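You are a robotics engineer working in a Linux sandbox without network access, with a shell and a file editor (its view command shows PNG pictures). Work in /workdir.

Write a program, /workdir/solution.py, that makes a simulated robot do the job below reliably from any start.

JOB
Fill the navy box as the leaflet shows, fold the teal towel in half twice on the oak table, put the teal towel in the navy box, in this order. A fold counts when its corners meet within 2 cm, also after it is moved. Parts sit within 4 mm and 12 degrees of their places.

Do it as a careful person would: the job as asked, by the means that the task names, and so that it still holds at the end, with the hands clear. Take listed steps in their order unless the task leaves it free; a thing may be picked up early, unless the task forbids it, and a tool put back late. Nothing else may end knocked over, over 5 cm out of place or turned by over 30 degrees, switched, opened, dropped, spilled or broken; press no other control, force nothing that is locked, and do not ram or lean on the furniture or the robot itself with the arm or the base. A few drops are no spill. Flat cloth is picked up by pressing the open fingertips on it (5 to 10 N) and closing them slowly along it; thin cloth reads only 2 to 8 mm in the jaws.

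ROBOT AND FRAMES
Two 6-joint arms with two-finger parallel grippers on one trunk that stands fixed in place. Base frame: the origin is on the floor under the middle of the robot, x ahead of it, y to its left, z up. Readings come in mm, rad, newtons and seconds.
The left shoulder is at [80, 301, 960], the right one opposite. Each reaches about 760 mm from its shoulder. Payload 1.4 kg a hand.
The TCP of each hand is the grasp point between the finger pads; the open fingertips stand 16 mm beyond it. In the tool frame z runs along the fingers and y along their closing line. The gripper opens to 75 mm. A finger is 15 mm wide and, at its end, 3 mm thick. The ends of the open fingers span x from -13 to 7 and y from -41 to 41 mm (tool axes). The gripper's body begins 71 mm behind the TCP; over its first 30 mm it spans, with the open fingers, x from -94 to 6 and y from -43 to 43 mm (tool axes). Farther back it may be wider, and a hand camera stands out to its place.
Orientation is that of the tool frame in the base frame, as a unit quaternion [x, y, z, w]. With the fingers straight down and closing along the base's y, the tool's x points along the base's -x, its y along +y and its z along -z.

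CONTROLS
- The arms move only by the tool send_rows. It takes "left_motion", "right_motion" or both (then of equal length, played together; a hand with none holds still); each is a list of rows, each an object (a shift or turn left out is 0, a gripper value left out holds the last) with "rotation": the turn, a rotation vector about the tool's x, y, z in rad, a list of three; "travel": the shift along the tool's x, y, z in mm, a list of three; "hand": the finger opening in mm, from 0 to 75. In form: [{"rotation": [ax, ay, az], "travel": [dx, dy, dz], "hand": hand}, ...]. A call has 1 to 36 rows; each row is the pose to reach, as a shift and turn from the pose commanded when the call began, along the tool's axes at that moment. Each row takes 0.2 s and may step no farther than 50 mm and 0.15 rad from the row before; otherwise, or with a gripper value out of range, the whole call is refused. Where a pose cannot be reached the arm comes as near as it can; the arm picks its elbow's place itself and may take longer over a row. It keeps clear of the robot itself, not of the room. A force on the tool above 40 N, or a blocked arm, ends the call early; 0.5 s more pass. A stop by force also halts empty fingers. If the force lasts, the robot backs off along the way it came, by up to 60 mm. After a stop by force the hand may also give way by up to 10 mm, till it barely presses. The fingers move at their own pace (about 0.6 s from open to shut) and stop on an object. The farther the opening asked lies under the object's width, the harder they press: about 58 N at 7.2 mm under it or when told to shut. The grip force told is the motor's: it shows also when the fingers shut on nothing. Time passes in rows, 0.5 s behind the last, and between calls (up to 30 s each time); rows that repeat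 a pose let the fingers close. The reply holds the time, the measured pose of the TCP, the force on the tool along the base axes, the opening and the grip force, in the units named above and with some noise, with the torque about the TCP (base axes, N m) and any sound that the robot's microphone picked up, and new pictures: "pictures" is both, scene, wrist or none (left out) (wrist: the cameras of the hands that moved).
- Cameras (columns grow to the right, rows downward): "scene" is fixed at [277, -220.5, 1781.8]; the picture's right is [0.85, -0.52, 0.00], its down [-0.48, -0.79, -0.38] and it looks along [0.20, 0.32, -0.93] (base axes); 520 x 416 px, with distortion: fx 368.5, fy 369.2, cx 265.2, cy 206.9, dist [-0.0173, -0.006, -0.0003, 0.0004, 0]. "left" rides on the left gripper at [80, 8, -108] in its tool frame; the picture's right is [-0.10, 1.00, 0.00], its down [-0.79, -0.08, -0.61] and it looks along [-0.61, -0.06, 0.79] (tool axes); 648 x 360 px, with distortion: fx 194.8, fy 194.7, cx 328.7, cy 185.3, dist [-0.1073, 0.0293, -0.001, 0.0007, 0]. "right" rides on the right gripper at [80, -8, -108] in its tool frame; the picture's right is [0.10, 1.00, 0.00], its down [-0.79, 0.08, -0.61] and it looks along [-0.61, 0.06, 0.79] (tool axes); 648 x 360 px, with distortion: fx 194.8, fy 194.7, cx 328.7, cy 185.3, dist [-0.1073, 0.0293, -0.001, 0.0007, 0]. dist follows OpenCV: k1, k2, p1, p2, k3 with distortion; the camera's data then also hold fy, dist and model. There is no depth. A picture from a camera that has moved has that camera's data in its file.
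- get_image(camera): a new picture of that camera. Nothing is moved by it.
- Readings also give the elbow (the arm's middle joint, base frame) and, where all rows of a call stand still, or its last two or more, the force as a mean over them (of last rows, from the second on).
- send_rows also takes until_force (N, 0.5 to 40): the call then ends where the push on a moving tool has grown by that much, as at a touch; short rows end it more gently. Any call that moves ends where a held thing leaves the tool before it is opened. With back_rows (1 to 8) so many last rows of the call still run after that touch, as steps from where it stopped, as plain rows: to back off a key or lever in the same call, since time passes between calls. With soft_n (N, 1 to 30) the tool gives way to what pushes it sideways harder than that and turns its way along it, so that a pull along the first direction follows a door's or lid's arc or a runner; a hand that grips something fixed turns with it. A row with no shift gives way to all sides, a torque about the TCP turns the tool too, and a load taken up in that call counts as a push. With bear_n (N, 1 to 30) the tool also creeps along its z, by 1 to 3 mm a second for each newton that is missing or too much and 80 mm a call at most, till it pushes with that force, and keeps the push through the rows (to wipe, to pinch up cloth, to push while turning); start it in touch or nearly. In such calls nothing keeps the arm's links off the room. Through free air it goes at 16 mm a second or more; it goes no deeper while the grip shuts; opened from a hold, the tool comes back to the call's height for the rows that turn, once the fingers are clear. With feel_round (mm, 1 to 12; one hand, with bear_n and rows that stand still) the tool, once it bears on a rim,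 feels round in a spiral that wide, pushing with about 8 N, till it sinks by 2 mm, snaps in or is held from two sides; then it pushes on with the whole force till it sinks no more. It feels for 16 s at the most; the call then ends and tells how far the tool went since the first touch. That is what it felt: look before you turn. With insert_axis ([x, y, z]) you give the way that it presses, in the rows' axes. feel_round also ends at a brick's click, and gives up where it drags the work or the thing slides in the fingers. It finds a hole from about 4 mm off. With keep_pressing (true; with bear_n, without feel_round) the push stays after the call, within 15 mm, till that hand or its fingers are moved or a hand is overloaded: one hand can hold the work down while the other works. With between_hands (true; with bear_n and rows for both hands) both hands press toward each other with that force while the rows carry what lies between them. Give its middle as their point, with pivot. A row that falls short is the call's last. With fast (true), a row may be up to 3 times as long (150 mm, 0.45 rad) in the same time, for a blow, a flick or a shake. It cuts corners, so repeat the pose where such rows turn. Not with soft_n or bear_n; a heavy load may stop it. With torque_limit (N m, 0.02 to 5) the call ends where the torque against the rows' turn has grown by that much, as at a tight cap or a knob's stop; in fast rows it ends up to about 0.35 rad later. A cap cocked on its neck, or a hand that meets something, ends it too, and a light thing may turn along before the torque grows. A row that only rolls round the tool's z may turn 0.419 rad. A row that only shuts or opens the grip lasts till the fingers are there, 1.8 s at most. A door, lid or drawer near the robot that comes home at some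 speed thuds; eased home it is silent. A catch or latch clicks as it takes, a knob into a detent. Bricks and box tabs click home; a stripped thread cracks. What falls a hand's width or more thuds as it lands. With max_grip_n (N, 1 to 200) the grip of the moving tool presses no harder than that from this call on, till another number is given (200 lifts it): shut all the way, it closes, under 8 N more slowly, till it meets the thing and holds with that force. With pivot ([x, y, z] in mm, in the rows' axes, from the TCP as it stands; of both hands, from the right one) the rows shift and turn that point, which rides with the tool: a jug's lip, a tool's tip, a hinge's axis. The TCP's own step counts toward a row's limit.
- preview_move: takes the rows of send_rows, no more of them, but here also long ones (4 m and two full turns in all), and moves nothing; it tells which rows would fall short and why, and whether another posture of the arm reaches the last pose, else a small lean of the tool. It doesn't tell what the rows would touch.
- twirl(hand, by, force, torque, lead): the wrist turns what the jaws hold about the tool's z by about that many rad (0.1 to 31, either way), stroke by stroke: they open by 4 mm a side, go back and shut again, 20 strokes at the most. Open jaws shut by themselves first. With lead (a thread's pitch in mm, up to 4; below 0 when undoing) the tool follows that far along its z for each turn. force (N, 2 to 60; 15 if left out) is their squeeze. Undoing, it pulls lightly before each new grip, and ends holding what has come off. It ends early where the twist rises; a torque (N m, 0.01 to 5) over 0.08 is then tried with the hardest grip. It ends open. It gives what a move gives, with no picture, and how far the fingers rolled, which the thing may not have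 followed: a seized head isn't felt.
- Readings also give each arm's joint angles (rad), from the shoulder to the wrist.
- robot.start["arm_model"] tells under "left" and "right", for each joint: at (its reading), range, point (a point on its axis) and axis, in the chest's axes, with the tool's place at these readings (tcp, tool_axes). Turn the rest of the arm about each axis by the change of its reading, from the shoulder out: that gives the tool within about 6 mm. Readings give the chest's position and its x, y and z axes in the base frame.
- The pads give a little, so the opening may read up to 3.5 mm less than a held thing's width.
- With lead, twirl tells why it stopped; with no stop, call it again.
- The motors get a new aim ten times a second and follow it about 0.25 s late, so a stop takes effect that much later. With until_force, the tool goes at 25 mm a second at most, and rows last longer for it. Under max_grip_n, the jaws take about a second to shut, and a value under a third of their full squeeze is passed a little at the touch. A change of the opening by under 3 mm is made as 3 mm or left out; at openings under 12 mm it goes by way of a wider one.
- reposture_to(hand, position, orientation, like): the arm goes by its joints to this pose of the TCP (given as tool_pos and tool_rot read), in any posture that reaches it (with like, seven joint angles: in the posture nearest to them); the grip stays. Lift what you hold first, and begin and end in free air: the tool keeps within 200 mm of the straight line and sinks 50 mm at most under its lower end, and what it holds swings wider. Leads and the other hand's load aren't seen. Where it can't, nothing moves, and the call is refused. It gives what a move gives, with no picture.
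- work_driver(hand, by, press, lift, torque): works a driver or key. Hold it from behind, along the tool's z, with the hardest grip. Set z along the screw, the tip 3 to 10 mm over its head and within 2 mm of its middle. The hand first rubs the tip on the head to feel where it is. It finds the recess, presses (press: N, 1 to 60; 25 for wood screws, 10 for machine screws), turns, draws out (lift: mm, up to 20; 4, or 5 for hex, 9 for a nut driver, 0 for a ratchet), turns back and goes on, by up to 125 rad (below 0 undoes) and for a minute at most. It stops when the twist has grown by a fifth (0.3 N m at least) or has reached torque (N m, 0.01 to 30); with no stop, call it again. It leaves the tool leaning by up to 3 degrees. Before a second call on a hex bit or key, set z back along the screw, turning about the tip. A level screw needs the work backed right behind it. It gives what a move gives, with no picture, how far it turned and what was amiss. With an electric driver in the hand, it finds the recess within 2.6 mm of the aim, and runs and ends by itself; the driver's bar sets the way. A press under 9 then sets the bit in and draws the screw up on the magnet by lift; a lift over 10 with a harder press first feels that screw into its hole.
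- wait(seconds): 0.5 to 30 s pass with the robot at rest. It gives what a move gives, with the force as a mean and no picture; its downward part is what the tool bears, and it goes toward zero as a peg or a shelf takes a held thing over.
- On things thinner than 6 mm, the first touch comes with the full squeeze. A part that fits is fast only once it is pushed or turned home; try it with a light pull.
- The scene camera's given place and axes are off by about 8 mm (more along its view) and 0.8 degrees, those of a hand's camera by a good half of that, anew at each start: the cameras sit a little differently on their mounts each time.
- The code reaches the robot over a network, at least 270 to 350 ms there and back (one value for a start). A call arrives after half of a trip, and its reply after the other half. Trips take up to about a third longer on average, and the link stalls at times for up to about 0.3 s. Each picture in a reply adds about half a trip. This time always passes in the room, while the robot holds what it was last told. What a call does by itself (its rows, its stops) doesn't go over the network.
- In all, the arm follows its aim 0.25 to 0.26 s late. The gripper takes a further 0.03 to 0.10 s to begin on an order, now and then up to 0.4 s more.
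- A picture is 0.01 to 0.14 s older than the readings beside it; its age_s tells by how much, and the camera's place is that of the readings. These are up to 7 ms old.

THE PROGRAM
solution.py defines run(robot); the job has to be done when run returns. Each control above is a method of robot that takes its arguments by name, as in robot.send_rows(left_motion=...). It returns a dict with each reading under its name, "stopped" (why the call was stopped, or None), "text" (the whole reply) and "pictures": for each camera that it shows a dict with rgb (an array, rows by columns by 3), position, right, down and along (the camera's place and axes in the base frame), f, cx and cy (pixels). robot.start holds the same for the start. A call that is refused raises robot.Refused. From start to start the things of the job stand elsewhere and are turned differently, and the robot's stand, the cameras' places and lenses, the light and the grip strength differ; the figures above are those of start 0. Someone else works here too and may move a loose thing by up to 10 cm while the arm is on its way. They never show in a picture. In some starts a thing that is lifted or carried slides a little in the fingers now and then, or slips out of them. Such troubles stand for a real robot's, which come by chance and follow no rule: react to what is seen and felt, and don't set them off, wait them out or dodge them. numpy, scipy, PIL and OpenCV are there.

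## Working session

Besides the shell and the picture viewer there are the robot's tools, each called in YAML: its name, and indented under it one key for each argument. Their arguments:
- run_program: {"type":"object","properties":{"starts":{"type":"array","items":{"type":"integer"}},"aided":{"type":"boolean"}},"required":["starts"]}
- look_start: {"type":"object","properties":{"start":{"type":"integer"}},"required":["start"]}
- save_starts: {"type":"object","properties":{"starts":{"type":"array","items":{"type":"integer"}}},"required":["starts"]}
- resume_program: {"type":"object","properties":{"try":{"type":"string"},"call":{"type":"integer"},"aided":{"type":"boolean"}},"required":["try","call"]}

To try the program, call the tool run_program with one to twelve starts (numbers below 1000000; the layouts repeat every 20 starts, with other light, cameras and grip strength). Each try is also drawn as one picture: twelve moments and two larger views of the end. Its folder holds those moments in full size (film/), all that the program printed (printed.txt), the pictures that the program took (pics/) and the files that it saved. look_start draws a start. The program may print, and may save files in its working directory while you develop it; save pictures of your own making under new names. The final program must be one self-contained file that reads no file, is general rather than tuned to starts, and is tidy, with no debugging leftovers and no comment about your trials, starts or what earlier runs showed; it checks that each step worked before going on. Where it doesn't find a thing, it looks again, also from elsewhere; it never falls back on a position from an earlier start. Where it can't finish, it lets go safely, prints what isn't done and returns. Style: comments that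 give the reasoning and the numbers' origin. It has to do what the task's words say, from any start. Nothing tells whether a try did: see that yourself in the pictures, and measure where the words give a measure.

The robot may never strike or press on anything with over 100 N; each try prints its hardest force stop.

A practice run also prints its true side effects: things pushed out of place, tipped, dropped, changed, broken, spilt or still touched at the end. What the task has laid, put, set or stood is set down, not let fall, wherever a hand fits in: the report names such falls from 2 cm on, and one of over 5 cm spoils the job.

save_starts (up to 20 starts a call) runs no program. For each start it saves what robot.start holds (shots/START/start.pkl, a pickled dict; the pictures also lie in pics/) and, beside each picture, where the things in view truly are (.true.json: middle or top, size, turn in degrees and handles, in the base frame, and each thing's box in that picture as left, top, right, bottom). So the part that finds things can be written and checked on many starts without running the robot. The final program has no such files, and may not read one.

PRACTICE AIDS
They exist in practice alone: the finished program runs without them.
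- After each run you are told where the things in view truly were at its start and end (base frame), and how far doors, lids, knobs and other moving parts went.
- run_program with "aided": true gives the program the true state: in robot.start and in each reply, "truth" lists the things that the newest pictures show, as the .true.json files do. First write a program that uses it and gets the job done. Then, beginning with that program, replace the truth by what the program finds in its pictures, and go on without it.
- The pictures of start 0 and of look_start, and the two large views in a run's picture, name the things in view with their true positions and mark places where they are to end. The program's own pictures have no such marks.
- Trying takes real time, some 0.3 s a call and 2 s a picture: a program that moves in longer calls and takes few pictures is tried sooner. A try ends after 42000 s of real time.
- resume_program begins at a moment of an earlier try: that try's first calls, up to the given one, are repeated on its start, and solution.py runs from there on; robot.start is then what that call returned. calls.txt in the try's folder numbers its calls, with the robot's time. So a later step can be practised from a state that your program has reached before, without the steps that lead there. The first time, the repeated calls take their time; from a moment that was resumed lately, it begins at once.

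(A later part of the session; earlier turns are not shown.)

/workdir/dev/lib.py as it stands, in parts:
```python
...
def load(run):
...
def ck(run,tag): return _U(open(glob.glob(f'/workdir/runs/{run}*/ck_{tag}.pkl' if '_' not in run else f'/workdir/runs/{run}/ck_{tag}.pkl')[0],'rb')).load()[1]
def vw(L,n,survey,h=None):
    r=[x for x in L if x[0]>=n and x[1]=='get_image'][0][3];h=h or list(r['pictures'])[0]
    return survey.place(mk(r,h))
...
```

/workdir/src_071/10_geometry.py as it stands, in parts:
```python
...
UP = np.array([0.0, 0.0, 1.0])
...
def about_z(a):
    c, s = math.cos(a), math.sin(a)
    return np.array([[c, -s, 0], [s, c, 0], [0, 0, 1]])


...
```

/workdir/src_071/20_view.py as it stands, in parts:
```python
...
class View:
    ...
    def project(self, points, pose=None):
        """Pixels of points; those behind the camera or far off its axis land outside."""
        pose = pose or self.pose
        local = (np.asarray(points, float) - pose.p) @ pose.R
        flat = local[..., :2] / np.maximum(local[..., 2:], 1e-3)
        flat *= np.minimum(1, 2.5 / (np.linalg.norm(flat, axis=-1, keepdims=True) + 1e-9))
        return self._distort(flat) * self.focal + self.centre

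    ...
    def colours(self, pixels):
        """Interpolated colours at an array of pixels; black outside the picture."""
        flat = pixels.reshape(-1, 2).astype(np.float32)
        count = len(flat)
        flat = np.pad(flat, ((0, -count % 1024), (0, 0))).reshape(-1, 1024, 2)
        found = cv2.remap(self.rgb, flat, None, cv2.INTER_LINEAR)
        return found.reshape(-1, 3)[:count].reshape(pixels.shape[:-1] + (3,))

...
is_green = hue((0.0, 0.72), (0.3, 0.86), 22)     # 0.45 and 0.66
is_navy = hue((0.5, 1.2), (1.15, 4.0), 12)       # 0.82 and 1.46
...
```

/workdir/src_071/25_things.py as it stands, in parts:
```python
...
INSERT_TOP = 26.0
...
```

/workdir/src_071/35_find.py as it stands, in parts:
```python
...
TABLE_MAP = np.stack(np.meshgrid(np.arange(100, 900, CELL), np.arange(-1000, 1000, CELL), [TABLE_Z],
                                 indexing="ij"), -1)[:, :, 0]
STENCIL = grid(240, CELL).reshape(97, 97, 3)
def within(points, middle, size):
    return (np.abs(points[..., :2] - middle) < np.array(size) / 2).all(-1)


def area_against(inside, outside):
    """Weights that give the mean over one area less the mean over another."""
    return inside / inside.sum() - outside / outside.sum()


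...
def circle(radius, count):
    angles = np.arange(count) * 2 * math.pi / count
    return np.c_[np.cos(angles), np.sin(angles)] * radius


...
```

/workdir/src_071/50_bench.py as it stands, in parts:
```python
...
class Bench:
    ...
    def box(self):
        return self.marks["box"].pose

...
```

```bash
cd /workdir && cat src/80_towel.py; cat dev/build.py dev/b.sh dev/t.sh dev/tw.sh dev/o.sh; cat exp/p.py
```

```text
# ---------------------------------------------------------------- folding the towel

def tilted(spot, tilt):
    return spot @ Pose(R=about_x(tilt))


class Folder:
    """Folds the towel and lays it in the bay. Its frames have x away from the robot."""

    STRETCH = 12.0  # the hands pull this far apart, so that the hem between them hangs straight
    # Turning two layers over pushes the inner one 2 cm beyond the outer (pi times the thickness),
    # and carrying the stack draws its lowest layer back by 1 cm. So the first fold lays its upper
    # layer this far to the right, and the second stops this far short.
    SHEAR = -10.0
    SHORT = -16.0
    TILT = -0.65
    DEPTH = 45.0
    AHEAD = 6.0

    def __init__(self, bench):
        self.bench, self.rig = bench, bench.rig
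        self.frame, self.size = bench.towel, TOWEL_SIZE  # the oblong round the towel
        self.pinches = []

    def corners(self, margin=0.0):
        return self.frame @ (np.r_[self.size / 2 + margin, 0] * grid(1, 1))

    def find(self):
        """Measure the towel's outline anew, from a hand that is raised over its near edge."""
        bench = self.bench
        for _ in range(5):
            arm = self.rig.left if self.frame.p[1] > 0 else self.rig.right
            _, y, z = SHOULDER[arm.side]
            place = np.clip([self.corners()[:, 0].min() + 30, self.frame.p[1], z], [215, y - 160, z], [420, y + 160, z])
            bench.make_way_for(arm)
            arm.travel(arm.eased(Pose(place, FINGERS_DOWN)), WIDE_OPEN)
            view = arm.look()
            outline = cloth_outline(view)
            self.frame, self.size = outline or bench.search({"towel": cloth_outline})["towel"]
            # It counts if all of it is in the picture, and about where the hand expected it.
            if (outline and view.inside(view.project(self.corners(12))).all()
                    and abs(np.clip(self.frame.p[1], y - 160, y + 160) - place[1]) < 60):
                return
        raise Trouble("cannot see the whole towel")

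    def sight(self, pinch, depths):
        """Hover by the near corner on a pinch's side. Gives its pose, as that arm's readings
        need it. A finger may hide it, so it is sought from up to three places."""
        arm = pinch.arm
        corner = np.r_[self.size * [-0.5, -0.5 * pinch.inward], LAYER * pinch.layers / 2]
        if pinch.plan(self.frame @ Pose(corner), depths) == math.inf:
            raise Trouble("the towel lies out of reach")
        astride = pinch.astride(pinch.spot(self.frame @ Pose(corner)), pinch.opening)
        for inward, height in ((0, 70), (-25, 80), (45, 110)):
            shift = self.frame.R @ [min(45 - pinch.inset[0], 0), inward * pinch.inward, height]
            arm.travel(arm.eased(astride.shifted(shift)), pinch.opening, TABLE_Z + 80 if inward else SAFE_Z)
            view = arm.look()
            seen = cloth_corner(view, self.frame, corner, 30)
            if seen is not None:
                return Pose(arm.needs(view, seen), self.frame.R)
        raise Lost

    def take(self, pinch, depths):
        corner = self.sight(pinch, depths)
        if pinch.plan(corner, depths) == math.inf:
            raise Trouble("the towel lies out of reach")
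        self.pinches.append(pinch)
        pinch.take(corner)
        return pinch.spot(corner)

    def carry(self, poses, speed, offsets=None):
        """Move the pinches as one through these poses, each at its offset. After a stop that
        leaves the cloth in the fingers, they go on from where they are."""
        way, offsets = paced(through(poses), speed), offsets or [np.zeros(3)]
        tracks = {pinch.arm: pinch.rows([pose @ Pose(offset) for pose in way])
                  for pinch, offset in zip(self.pinches, offsets)}
        for _ in range(3):
            whole = self.rig.play({arm: (rows, 0) for arm, rows in tracks.items()})
            if not all(pinch.held() for pinch in self.pinches):
                raise Lost
            if whole:
                return
            reached = sum(np.linalg.norm(np.array(rows) - arm.joints, axis=1) for arm, rows in tracks.items()).argmin()
            tracks = {arm: rows[reached:] for arm, rows in tracks.items()}

    def let_go(self, *steps):
        self.rig.play({pinch.arm: pinch.release(*steps) for pinch in self.pinches})
        self.rig.play({pinch.arm: pinch.rise() for pinch in self.pinches})
        self.pinches = []

    def put_down(self):
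        """Give up: what the hands still hold is laid down where they took it."""
        tracks = {pinch.arm: (pinch.arm.line(pinch.arm.wanted, pinch.rows([pinch.origin.raised(12)])[0], 14), 0)
                  for pinch in self.pinches if pinch.held()}
        if tracks:
            self.rig.play(tracks)
        if self.pinches:
            self.let_go((52, 0, 0))

    def turner(self, bed):
        """The cost of turning the once folded towel's right end over, and the pinch for it."""
        ends = [bed @ Pose([0, y, 0]) for y in (90, -TOWEL_SIZE[1] / 2)]
        pinches = [Pinch(arm, 1, 2) for arm in self.rig.arms.values()]
        return min(((sum(pinch.plan(end, (self.DEPTH,)) for end in ends), pinch) for pinch in pinches), key=lambda way: way[0])

    def bed(self):
        """Where the middle of the once folded towel's near edge is to lie: square to the box,
        7 cm or more beside it as suits the arms' reach, and no nearer than the box's wall, which
        is sure to be on the table."""
        box = self.bench.box
        x, y, _ = box @ [28 - BOX_SIZE[0] / 2, BOX_SIZE[1] / 2 + 70 + TOWEL_SIZE[1] / 2, 0]
        return min((Pose([max(x, 313), y + more, TABLE_Z], about_z(box.yaw)) for more in range(0, 101, 25)),
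                   key=lambda bed: self.turner(bed)[0] + Pinch(self.bench.filler, 1, 4).plan(bed, (70,)) / 2)

    def foot(self, guess, reach):
        """The frame of the hanging towel's lower edge, as it lies on the table, or None.
        Each hand's camera sights the corner on its side."""
        frame, ends, shifts = (guess @ Pose([70, 0, 0])).at_height(TABLE_Z), [], []
        for pinch in self.pinches:
            view, corner = pinch.arm.look(), np.array([-70, -pinch.inward * TOWEL_SIZE[1] / 2, LAYER / 2])
            seen = cloth_corner(view, frame, corner, reach)
            if seen is not None:
                ends.append(pinch.arm.needs(view, seen))
                shifts.append((ends[-1] - frame @ corner) * [1, 1, 0])
        if len(ends) == 2:
            return between(*ends).at_height(guess.p[2])
        return guess.shifted(shifts[0]) if ends else None

    def first_fold(self):
        """Both hands lift the near edge till the towel hangs. They set the other edge down
        toward the robot, lay the lower half out ahead of it and bring their edge back on top."""
        pinches = [Pinch(self.rig.left, -1, 1), Pinch(self.rig.right, 1, 1)]
        for pinch in pinches:
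            self.take(pinch, (12, 26, 40))
        ends = [pinch.tip - self.frame.R[:, 0] * pinch.inset[0] for pinch in pinches]
        start, bed = (frame.at_height(pinches[0].level) for frame in (between(*ends), self.bed() @ Pose([-28, 15, 0])))

        def way(frame, *points):
            return [frame @ Pose([x, 0, z]) for x, z in points]

        def carry(poses, speed, stretch=self.STRETCH):
            half = (norm(ends[0] - ends[1]) + stretch) / 2
            self.carry(poses, speed, [[pinch.inset[0], -pinch.inward * half, 0] for pinch in pinches])
            return poses[-1:]

        last = carry(way(start, (0, 0), (0, 30)), 15, 0.0)
        last = carry(last + way(start, (40, 120), (90, 200), (70, 262), (40, 285)) + way(bed, (-57, 285)), 28)
        self.rig.robot.wait(seconds=1.5)  # the swinging dies down
        last = carry(last + way(bed, (-57, 245), (-22, 222), (33, 195), (98, 145)), 14)
        # The cameras see little behind the hands, so the foot may only show on the way back.
        foot, reach = bed @ Pose([20, -10, 0]), 90
        for points in (((92, 125), (76, 115), (54, 98)), ((34, 76),), ()):
            seen = self.foot(foot, reach)
            if seen is not None:
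                foot, reach = seen, 40
            if points:
                last = carry(last + way(foot, *points), 14)
        if reach > 40:
            raise Lost
        middle = (pinches[0].inset[1] + pinches[1].inset[1]) / 2
        carry(last + way(foot @ Pose([0, middle - self.SHEAR, 0]), (12, 50), (0, 20), (0, 14)), 8)
        # Each pinch leaves an arch that holds 12 mm of cloth; the inner fingers stroke it out.
        self.let_go((60, 0, 0), (60, 0, -16), (75, -32, -16), (75, -32, -16), (50, 8, -16), (50, 8, -16), (50, 8, 12))
        self.frame, self.size = (foot @ Pose([70, 0, 0])).at_height(TABLE_Z), TOWEL_SIZE * [0.5, 1]

    def second_fold(self):
        """One hand takes the strip's left end and turns it over onto the right end."""
        pinch = self.turner(self.frame @ Pose([-70, 0, 0]))[1]
        arm = pinch.arm
        self.bench.make_way_for(arm)
        start = self.take(pinch, (self.DEPTH,))
        left = np.array([-70, 190, LAYER])

        def goal(corner):
            return (Pose(corner, start.R) @ Pose(pinch.inset * [1, -1, 1] + [self.AHEAD, -self.SHORT, 0])).at_height(pinch.level)

        def arc(degrees, tilt):
            angle, radius = math.radians(degrees), norm(end.p - start.p) / 2
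            return tilted(start.blend(end, (1 - math.cos(angle)) / 2).raised(0.9 * radius * math.sin(angle)), tilt)

        end = goal(self.frame @ left)
        way = [arc(0, pinch.steepest), arc(10, pinch.steepest), arc(30, 0.3), arc(55, 0.15), arc(75, 0.0),
               arc(95, -0.1), arc(115, -0.2), arc(130, -0.3) @ Pose(R=turn([0, max(pinch.lean - 0.2, 0), 0]))]
        self.carry(way, 14)
        view = arm.look()
        seen = cloth_corner(view, self.frame, left, 30)
        if seen is not None:
            end = goal(arm.needs(view, seen))
        self.carry(way[-1:] + [arc(155, -0.5), tilted(end.raised(30), -0.6), tilted(end.raised(16), -0.6)], 10)
        self.let_go((60, -24, 15), (60, -70, 22))
        self.frame, self.size = self.frame @ Pose([0, TOWEL_SIZE[1] / 4, 0]), TOWEL_SIZE / 2

    def lay_in_box(self):
        """The stack is pinched at its bend, far from its corners, and drawn over the box's wall.
        Its open end trails behind, where the layers' own weight keeps them together."""
        bench = self.bench
        pinch = Pinch(bench.filler, 1, 4)
        bench.make_way_for(pinch.arm)
        start = self.take(pinch, (70,))

        def way(frame, *points):
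            return [tilted(frame @ Pose([0, y, z]), tilt) for y, z, tilt in points]

        last = way(start, (0, 0, pinch.steepest), (0, 25, 0.4))
        self.carry(last, 10)
        # It stops short of the wall, and goes on once the box is seen to have stayed put.
        for look in range(4):
            before = bench.box
            box = bench.watch(pinch.arm, "box")[1] or before
            bay = self.bay(pinch, box)
            ahead = (bay.inv() @ last[-1].p)[1]
            if look and norm(box.p - before.p) < 10:
                break
            last = last[-1:] + way(bay, (min(ahead, 225), 50, 0.2))
            self.carry(last, 14)
        rest = [(y, z, self.TILT) for y, z in ((170, 60), (70, 60), (15, 40)) if y < ahead]
        self.carry(last[-1:] + way(bay, *rest, (-12, 22, self.TILT)), 12)
        self.let_go((52, 0, 8))
        self.frame = (box @ Pose(BAY_MIDDLE)).at_height(TABLE_Z)

    def bay(self, pinch, box):
        """The spot at which a pinch has the stack in the middle of the bay."""
        return pinch.spot(box @ Pose(BAY_MIDDLE - [*TOWEL_SIZE / 4, 0])).at_height(TABLE_Z + BOX_FLOOR + 8)

    def boxed(self):
        """Whether the towel's outline lies within the bay (196 by 238 mm), as far as can be seen."""
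        return within(self.bench.box.inv() @ self.corners(), BAY_MIDDLE[:2], (226, 274)).all()

    def finish(self):
        """The towel's outline tells which step is due, and so whether the last one worked.
        Halved, a side comes out up to 2 cm longer, for the bend and the wavy hem."""
        for _ in range(9):
            self.find()
            halved = self.size < TOWEL_SIZE / 2 + [22, 35]
            if halved.all() and not self.boxed():
                self.bench.find_again("box")
            if self.boxed():
                return
            try:
                if halved.all():
                    self.lay_in_box()
                elif self.size[1] < TOWEL_SIZE[1] - 70:
                    raise Trouble("the towel lies crumpled")
                elif halved[0]:
                    self.second_fold()
                else:
                    self.first_fold()
            except Lost:
                pass
            finally:
                self.put_down()
        raise Trouble("the towel could not be handled")
"""python3 dev/build.py [final | exp files...]"""
import glob,sys
s=''.join(open(f).read() for f in sorted(glob.glob('/workdir/src/*.py')))
if sys.argv[1:]!=['final']:
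    for f in sys.argv[1:]: s+='\n\n'+open(f).read()
    s+=open('/workdir/dev/wrap.py').read()
compile(s,'solution.py','exec')
open('/workdir/solution.py','w').write(s);print(len(s.split('\n')),'lines')
cd /workdir && python3 dev/build.py exp/t0.py exp/t2.py exp/trace.py exp/full.py $@
cd /workdir && python3 dev/build.py exp/t0.py exp/t2.py exp/t1.py exp/p.py
for d in /workdir/runs/$1*; do echo ${d##*/}; grep -h "take [lr] [24]\|NOTE\|STAGE\|LOST\|  ! \|Error" $d/out.txt | grep -v "towel \[2[789]" | sed 's/^\[\([0-9]*\) [0-9]*\]/\1/;s/NOTE towel//;s/  */ /g;s/\. /,/g;s/\.\]/]/g;s/take //;s/STAGE . //;s/inset //' | cut -c1-130 | tr '\n' '|'; echo; done
cat /workdir/runs/$1*/out.txt | grep -v checkpoint | sed 's/  */ /g;s/\. /,/g;s/\.\]/]/g;s/^\[\([0-9]*\) [0-9]*\]/\1/'
def body(f):
    for k in range(3): stage(f,k)
```

```bash
cd /workdir && cat dev/lib.py; cat exp/full.py exp/trace.py; cat dev/rep.py | head -80; ls runs | tail -30
```

```text
import glob,pickle,sys,json
for _f in sorted(glob.glob('/workdir/src/*.py')): exec(compile(open(_f).read(),_f,'exec'))
from show import mont,lab,scat
np.set_printoptions(precision=2,suppress=True,linewidth=170)
def load(run):
    import os
    f=open(glob.glob(f'/workdir/runs/{run}*/log.pkl' if '_' not in run else f'/workdir/runs/{run}/log.pkl')[0],'rb');L=[]
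    while True:
        try: n,name,kw,r=pickle.load(f)
        except EOFError: return L
        for v in r['pictures'].values(): v['rgb']=cv2.imdecode(v['rgb'],1)
        if name=='get_image': r={**L[-1][3],**r}
        L.append((n,name,kw,r))
def mk(r,h):
    v=View(h,r['pictures'][h])
    if h!='scene':
        v.joints=joints_of(h,r[h+'_joint angles']);v.read=forward(h,v.joints)[0];v.opening=r[h+'_gripper_width']
    return v
def old(run):
    return pickle.load(open(f'/workdir/runs/{run}/log.pkl','rb'))
def top(v,pose,z,xr,yr,sc=3):
    xs=np.arange(xr[0],xr[1],1/sc);ys=np.arange(yr[1],yr[0],-1/sc)
    P=np.stack(np.broadcast_arrays(xs[None,:],ys[:,None],z),-1)
    return np.clip(v.colours(v.project(pose@P)),0,255).astype(np.uint8)[...,::-1].copy()
def shot(s):
    st=pickle.load(open(f'/workdir/shots/{s}/start.pkl','rb'));T={}
    for c in('left','right','scene'):
        for t in json.load(open(f'/workdir/shots/{s}/pics/000_{c}.true.json'))['things']:
            if 'centre' in t: T[t['name']]=t
    return st,T
class _U(pickle.Unpickler):
    def persistent_load(self,k): return None if k in('robot','none') else globals()[k[2:]]
def ck(run,tag): return _U(open(glob.glob(f'/workdir/runs/{run}*/ck_{tag}.pkl' if '_' not in run else f'/workdir/runs/{run}/ck_{tag}.pkl')[0],'rb')).load()[1]
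def vw(L,n,survey,h=None):
    r=[x for x in L if x[0]>=n and x[1]=='get_image'][0][3];h=h or list(r['pictures'])[0]
    return survey.place(mk(r,h))
def draw(v,pts,crop,sc=6,cols=((0,255,255),(255,0,255),(255,255,0),(0,0,255))):
    im=cv2.resize(np.clip(v.rgb,0,255).astype(np.uint8)[crop[1]:crop[3],crop[0]:crop[2],::-1],None,fx=sc,fy=sc,interpolation=cv2.INTER_CUBIC)
    for P,c in zip(pts,cols):
        for p in np.atleast_2d(P): cv2.circle(im,tuple(int(x) for x in (p-crop[:2]+0.5)*sc),1,c,-1)
    return im
def aims(L,h):
    """per send_rows call of this arm: n, list of aim joints per row, reading joints"""
    aim=forward(h,joints_of(h,L[0][3][h+'_joint angles']))[0];out=[]
    for n,name,kw,r in L[1:]:
        q=joints_of(h,r[h+'_joint angles'])
        if name=='send_rows' and h+'_motion' in kw:
            ps=[aim@Pose(x['travel'],turn(x['rotation'])) for x in kw[h+'_motion']]
            out.append((n,[inverse(h,aim)]+[inverse(h,p) for p in ps],q,r));aim=ps[-1]
        if name=='reposture_to' and kw['hand']==h: aim=Pose(kw['position'],Rotation.from_quat(kw['orientation']).as_matrix())
        elif name=='send_rows' and r['stopped']: aim=forward(h,q)[0]
    return out
_steps=steps
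def steps(bench,carrier):
    def wrap(w,s):
        def g():
            try: s()
            except Trouble as e: say('NOTE',w,e);raise
            if w=='look round' and _REC.truth: setoff(bench)
            tag={'look round':'look','bring the block within reach':'block','box the white ball':'balls','box ball marker':'parts','clear the towel':'filled'}.get(w)
            if tag: checkpoint(tag,(bench,carrier))
        return w,g
    return [wrap(*x) for x in _steps(bench,carrier)]
_find=Folder.find
def find(f):
    _find(f);C=truec();k=getattr(f,'k',0);f.k=k+1;ex=''
    if C is not None:
        if f.size[1]>300: ex=f'L{np.round(C[0]-C[3])[:2]} R{np.round(C[1]-C[2])[:2]} gap{(f.bench.box.inv()@C[1:3])[:,1].min()-125:.0f}' if f.size[0]<200 else ''
        else: ex=rel(F2)+(f' bay{(f.bench.box.inv()@f.frame.p-BAY_MIDDLE)[:2].round()}' if f.boxed() else '')
    say('NOTE towel',f.size.round(),ex);checkpoint(f't{k}',f)
Folder.find=find
_pd=Folder.put_down
def pd(f):
    if f.pinches: say('NOTE put_down',[p.arm.opening for p in f.pinches])
    _pd(f)
Folder.put_down=pd
import functools as _ft
def _brief(x):
    if isinstance(x,Pose): return f'P{np.round(x.p,1)}y{math.degrees(x.yaw):.1f}'
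    if isinstance(x,Arm): return x.side
    if isinstance(x,Part): return x.name
    if isinstance(x,View): return 'v'
    if isinstance(x,(tuple,list)): return '('+','.join(map(_brief,x))+')'
    if isinstance(x,dict): return '{'+','.join(f'{k}:{_brief(v)}' for k,v in x.items())+'}'
    if isinstance(x,np.ndarray): return str(np.round(x,1).tolist())
    if isinstance(x,float): return f'{x:.2f}'
    return 'f' if callable(x) else str(x)[:30]
def trace(cls,*names,extra=None):
    for name in names:
        def mk(f,name):
            def g(self,*a,**k):
                r=f(self,*a,**k);say(cls.__name__+'.'+name,_brief(a),'->',_brief(r),extra(self,a,r) if extra else '');return r
            return g
        setattr(cls,name,mk(getattr(cls,name),name))
def near_truth(name,p):
    ts=_REC.seen.get(name) if hasattr(_REC,'seen') else None
    if not ts: return ''
    t=min(ts,key=lambda t:norm(np.array(t['centre'])-p));return f"T{t['centre']}t{t['tilt']}z{t['foot_top_z']}"
_N={'box':'navy box','block':'wooden stock block'}
trace(Bench,'search','calibrate')
0 and trace(Bench,'watch',extra=lambda s,a,r:near_truth(_N[a[1]],np.zeros(3)))
trace(Survey,'sight_fingers')
trace(Balls,'pick','put')
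trace(Balls,'look_again',extra=lambda s,a,r:near_truth(a[1]+' gift ball',np.zeros(3)))
trace(Parts,'take','insert',extra=lambda s,a,r:f'w{s.arm.opening}')
_peck=Parts.peck
def _pk(s,entry,tip):
    m=getattr(s,'miss',None);s.miss=None;r=_peck(s,entry,tip);say('   lastmiss',_brief(m),'tip',_brief(tip),r,'at',_brief(s.arm.pose@tip-entry@tip),'F',s.arm.force);return r
Parts.peck=_pk
trace(Carrier,'station','carry','needed','in_hand',extra=lambda s,a,r:near_truth(_N['block'],np.zeros(3))+f' droop{np.round(s.arm.droop[3:])} z{s.arm.pose.p[2]:.0f}')
trace(Arm,'anchor');trace(Arm,'approach',extra=lambda s,a,r:f'{_brief(s.pose.p-a[0].p)} {s.force} droop{_brief(s.droop[3:])}')
_th=tee_head
def tee_head(v,near,reach):
    r=_th(v,near,reach);say('   head',_brief(None if r is None else r-near));return r
"""python3 dev/rep.py run: brief report per start"""
import sys,glob,re
for d in sorted(glob.glob(f'/workdir/runs/{sys.argv[1]}*')):
    T=open(d+'/out.txt').read().split('\n');o=[]
    for l in T:
        n=l[1:].split(' ')[0]
        if 'sight_fingers' in l: o.append('f'+l.split('-> ')[1].strip().replace(' ',''))
        elif 'lastmiss' in l: o.append('+' if 'True' in l else '-')
        elif '  ! ' in l: o.append(f'\n   {l[:110]}')
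        elif 'approach' in l and 'False' in l: o.append(f'\n   {l[:130]}')
        elif ('Balls.pick' in l or 'Parts.' in l) and ('False' in l or '> None' in l): o.append(f'\n   {l[:90]}')
        elif 'Carrier.carry' in l: o.append('carry')
        elif ' take [' in l or ' take l' in l or ' take r' in l: o.append(re.sub(r'[ .]+(?=[] -])','',l.split(' take ')[1]) if ' 1 inset' not in l else 'op'+l.split(' op ')[1].split()[0])
        elif 'Balls.put' in l: o.append('b')
        elif 'Bench.search' in l: o.append('S'+n)
        elif 'Trouble' in l and 'raise' not in l or 'Error' in l or l.startswith('NOTE') or '] NOTE' in l: o.append('\n   '+l[:160])
        elif 'checkpoint' in l: o.append(l.split()[-1]+'@'+n)
    print(d.split('/')[-1],' '.join(o))
071_start7
072_start7
073_start7
074_start7
075_start7
076_start7
077_start0
077_start1
077_start15
077_start19
077_start2
077_start27
077_start3
077_start30
077_start35
077_start37
077_start7
077_start8
078_start40
078_start41
078_start42
078_start43
078_start44
078_start45
078_start46
078_start47
078_start48
078_start49
078_start50
078_start51
```

```bash
cd /workdir && for s in 44 41; do grep -h "Bench.search\|checkpoint look" runs/078_start$s/out.txt | head -4 | cut -c1-260; done; cat > dev/x.py <<'E'
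from lib import *
ims=[]
for s in (44,41):
    run=f'078_start{s}';L=load(run);b=ck(run,'look')[0]
    ns=[x[0] for x in L if x[1]=='get_image' and 'scene' in x[3]['pictures']][:3]
    print(s,ns,b.balls)
    v=vw(L,ns[-1],b.survey)
    im=cv2.resize(np.clip(v.rgb,0,255).astype(np.uint8)[...,::-1],None,fx=1.7,fy=1.7)
    for c,p in b.balls.items(): cv2.circle(im,tuple(int(x*1.7) for x in v.project(p)),16,(0,0,255),1)
    ims.append(im)
cv2.imwrite('view/a.png',np.hstack(ims))
E
python3 dev/x.py
```

```text
[4 9] Bench.search ({box:f,block:f,towel:f}) -> {box:P[ 405. -255.  740.]y0.0,towel:P[370. 105. 740.]y6.0,block:P[405. 415. 740.]y-10.0} 
[45 86] Bench.search ({towel:f,pink:f,yellow:f,white:f}) -> {towel:P[360. 115. 740.]y4.0,pink:[457.5, 557.0, 761.7],white:[631.5, -93.9, 760.7],yellow:[224.6, 403.7, 760.0]} 
[45 86] checkpoint look
[153 284] Bench.search ({white:f}) -> {white:[631.7, -95.5, 759.5]} 
[2 5] Bench.search ({box:f,block:f,towel:f}) -> {box:P[ 505. -210.  740.]y0.0,block:P[480. 450. 740.]y0.0,towel:P[530. 160. 740.]y0.0} 
[30 67] Bench.search ({towel:f,pink:f,yellow:f,white:f}) -> {towel:P[530. 145. 740.]y-2.0,pink:[491.6, 475.2, 759.1],yellow:[638.3, 486.8, 758.8],white:[277.5, 692.5, 761.4]} 
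[30 67] checkpoint look
[125 251] Bench.search ({white:f}) -> {white:[277.0, 696.0, 761.4]} 
44 [2, 4, 42] {'pink': array([457.63, 557.  , 761.35]), 'white': array([631.04, -93.37, 761.35]), 'yellow': array([224.37, 404.  , 761.35])}
41 [2, 29, 30] {'pink': array([488.24, 473.54, 773.48]), 'yellow': array([637.36, 486.46, 761.35]), 'white': array([277.5 , 692.5 , 761.35])}
```

View /workdir/view/a.png

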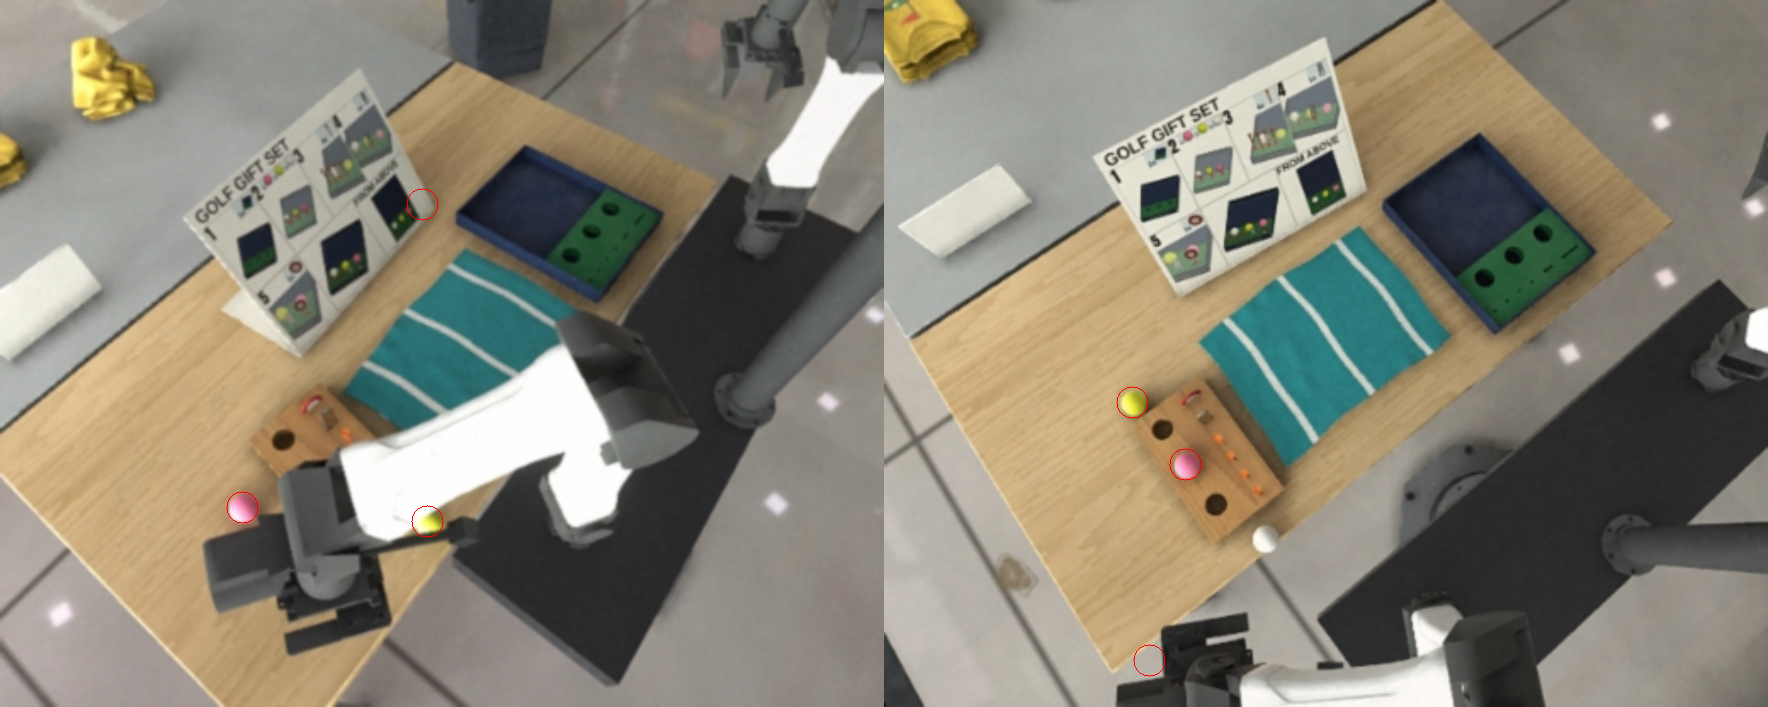

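```bash
cd /workdir && cat > dev/x.py <<'E'
from lib import *
def score(view):
    maps=(lambda rgb:(is_green(rgb),is_navy(rgb)))(view.colours(view.project(TABLE_MAP+UP*INSERT_TOP)))
    best=(0,None)
    for angle in np.radians(np.arange(-20,21,5)):
        at=STENCIL@about_z(angle);insert=within(at,(-100,0),(122,242))
        st=(area_against(insert, within(at, (-100, 0), (162, 282)) & ~insert) * 0.6, area_against(within(at, (61, 0), (200, 242)), insert) * 0.4)
        ss=[cv2.filter2D(l.astype(np.float32),-1,w.astype(np.float32),borderType=cv2.BORDER_CONSTANT) for l,w in zip(maps,st)];s=sum(ss)
        if s.max()>best[0]: best=(s.max(),TABLE_MAP.reshape(-1,3)[s.argmax()],[round(float(x.ravel()[s.argmax()]),2) for x in ss])
    return best
run='078_start48';L=load(run);b=ck(run,'filled')[0];print(b.box.p);ims=[]
for x in L:
    if x[1]=='get_image' and 321<=x[0]<=340:
        v=vw(L,x[0],b.survey);print(x[0],v.name,score(v));ims.append(cv2.resize(np.clip(v.rgb,0,255).astype(np.uint8)[...,::-1],(540,300)))
ims+=[ims[0]*0]*(-len(ims)%3)
cv2.imwrite('view/a.png',np.vstack([np.hstack(ims[i:i+3]) for i in range(0,len(ims),3)]))
E
python3 dev/x.py
```

```text
[ 439.95 -278.29  740.  ]
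321 left (np.float32(0.59538776), array([ 450., -295.,  740.]), [0.2, 0.4])
323 scene (np.float32(0.34008163), array([ 450., -285.,  740.]), [0.06, 0.28])
325 scene (np.float32(0.39461225), array([ 450., -285.,  740.]), [0.18, 0.22])
328 left (np.float32(0.2879592), array([ 460., -240.,  740.]), [0.0, 0.29])
330 left (np.float32(0.5101633), array([ 450., -295.,  740.]), [0.29, 0.22])
332 left (np.float32(0.18650112), array([780., 125., 740.]), [0.06, 0.13])
335 right (np.float32(0.51559186), array([ 440., -280.,  740.]), [0.12, 0.4])
337 right (np.float32(0.34183216), array([ 450., -270.,  740.]), [0.04, 0.3])
339 right (np.float32(0.3750747), array([ 450., -285.,  740.]), [0.03, 0.34])
```

View /workdir/view/a.png

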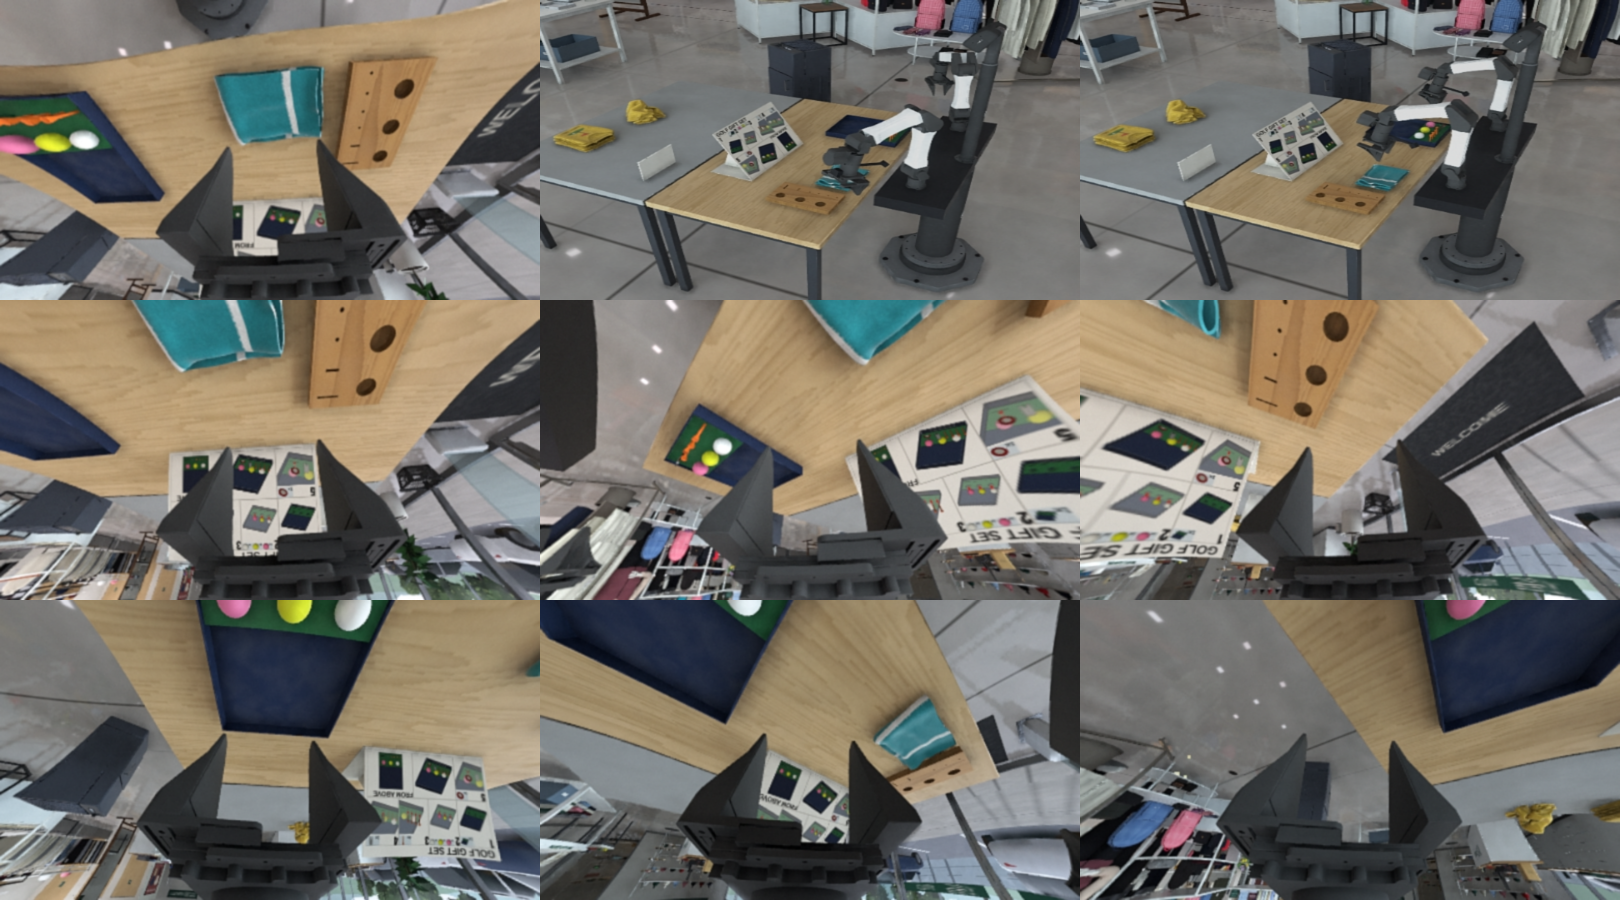

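```bash
cd /workdir && grep -h "lastmiss\|Parts\." runs/078_start51/out.txt | sed 's/  */ /g' | cut -c1-170 | head -16; echo; cat runs/07[18]_*/out.txt runs/06[78]_*/out.txt | grep lastmiss | sed 's/.*tip //' | python3 -c "
import sys,re,numpy as np
R=[]
for l in sys.stdin:
    x=[float(a) for a in re.findall(r'-?\d+\.?\d*',l)];R.append(x[:9]+['True' in l])
R=np.array(R);ok=R[:,9]>0
print(len(R),ok.sum());print('ok depth',np.percentile(R[ok,5],[0,5,50,95,100]),'F',np.percentile(R[ok,8],[0,5,50,95,100]))
B=R[~ok];print([(round(b[5]),round(b[8],1)) for b in B if b[2]>64 or b[2]<45][:90])
"
```

```text
[144 277] Parts.take (tee 1) -> [[-2.1, 0.0, -1.7], [-3.0, 0.0, 68.3]] w10.3
[147 284] lastmiss None tip [-5.6, -1.1, 68.2] False at [-0.3, -0.9, -0.7] F [-0.2 0.3 4.5]
[151 292] lastmiss None tip [-6.2, -1.3, 68.5] True at [-0.9, -0.8, -20.2] F [-0.5 0. 1.4]
[151 292] Parts.insert (tee 1,[[-2.1, 0.0, -1.7], [-3.0, 0.0, 68.3]]) -> True w10.3
[162 307] Parts.take (tee 2) -> [[-2.6, 0.0, -1.9], [-4.0, 0.0, 68.1]] w10.3
[166 315] lastmiss None tip [-8.2, -0.1, 67.9] False at [-1.3, -0.1, -8.0] F [1. 0.6 7.2]
[170 323] lastmiss None tip [-6.8, -0.2, 60.2] False at [-1.2, -0.3, -11.7] F [-1.1 -0.4 4.9]
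[172 327] lastmiss None tip [-4.4, -0.5, 49.5] False at [0.4, -3.8, 9.3] F [-0.5 -1. 12.2]
[174 332] lastmiss None tip [-7.0, -0.4, 60.0] False at [-1.3, -0.8, -0.0] F [0. 0.3 4.8]
[178 339] lastmiss None tip [-6.6, -0.4, 60.0] False at [-1.6, -1.8, -11.7] F [-1.3 -1.2 4.2]
[180 344] lastmiss None tip [-4.2, -0.6, 48.7] False at [1.7, -3.1, 10.9] F [ 0.5 -1. 13.3]
[182 348] lastmiss None tip [-7.1, -0.3, 60.2] False at [-0.8, -1.0, 0.4] F [ 1.2 -0.4 5.1]
[186 356] lastmiss None tip [-6.8, -0.4, 60.3] False at [-0.4, -0.4, -12.2] F [0.1 0.6 4.1]
[188 360] lastmiss None tip [-4.0, -0.6, 48.4] False at [0.5, -3.8, 10.9] F [ 0.8 -0.1 14.4]
[190 365] lastmiss None tip [-7.1, -0.5, 60.0] False at [-0.5, -0.8, 0.4] F [ 0.4 -0.5 6. ]
[194 372] lastmiss None tip [-6.9, -0.5, 60.2] False at [-1.9, 0.2, -11.6] F [-0.5 -0.2 5.7]

467 275
ok depth [-22.  -21.  -19.9 -18.8 -15.5] F [-1.  -0.2  1.6  3.6  5.2]
[(1, np.float64(4.4)), (0, np.float64(5.1)), (0, np.float64(6.5)), (-2, np.float64(4.3)), (-1, np.float64(4.2)), (-1, np.float64(3.6)), (-2, np.float64(4.5)), (-1, np.float64(5.7)), (0, np.float64(8.3)), (-1, np.float64(5.9)), (-2, np.float64(4.2)), (-1, np.float64(4.8)), (-1, np.float64(0.8)), (0, np.float64(6.5)), (0, np.float64(5.8)), (0, np.float64(6.8)), (-1, np.float64(9.4)), (-1, np.float64(7.0)), (0, np.float64(5.8)), (-1, np.float64(4.3)), (1, np.float64(5.5)), (0, np.float64(5.4)), (-1, np.float64(5.4)), (-1, np.float64(5.6)), (-1, np.float64(3.1)), (-1, np.float64(5.2)), (0, np.float64(5.0)), (1, np.float64(6.3)), (-1, np.float64(6.9)), (-1, np.float64(4.9)), (0, np.float64(6.9)), (-1, np.float64(7.0)), (2, np.float64(12.8)), (-1, np.float64(6.5)), (-1, np.float64(4.8)), (-1, np.float64(4.1)), (-1, np.float64(4.5)), (-1, np.float64(5.3)), (0, np.float64(5.8)), (1, np.float64(7.0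)), (-1, np.float64(0.3)), (-1, np.float64(9.3)), (0, np.float64(7.7)), (0, np.float64(4.9)), (-1, np.float64(3.0)), (-2, np.float64(5.7)), (0, np.float64(5.0)), (-1, np.float64(3.7)), (-1, np.float64(5.0)), (-1, np.float64(3.5)), (-1, np.float64(5.5)), (-1, np.float64(4.1)), (0, np.float64(5.2)), (-1, np.float64(3.9)), (-1, np.float64(4.8)), (-1, np.float64(5.0)), (-2, np.float64(6.0)), (0, np.float64(4.3)), (0, np.float64(3.9)), (-1, np.float64(4.5)), (-8, np.float64(7.2)), (-7, np.float64(4.8)), (-12, np.float64(4.6)), (-4, np.float64(6.8)), (-8, np.float64(6.7)), (6, np.float64(6.7)), (-2, np.float64(2.7)), (-6, np.float64(4.7)), (-2, np.float64(5.3)), (-2, np.float64(3.8)), (0, np.float64(8.5)), (-1, np.float64(11.5)), (-3, np.float64(5.2)), (-2, np.float64(3.6)), (-2, np.float64(4.8)), (-1, np.float64(6.0)), (-1, np.float64(5.5)), (-1, np.float64(4.7)), (-2, np.float64(3.0)), (-2, np.float64(4.5)), (-1, np.float64(4.9)), (-1, np.float64(4.7)), (-1, np.float64(5.4)), (0, np.float64(7.6)), (-1, np.float64(5.4)), (-1, np.float64(4.5)), (0, np.float64(5.4)), (-2, np.float64(4.5)), (0, np.float64(6.8)), (-1, np.float64(6.3))]
```

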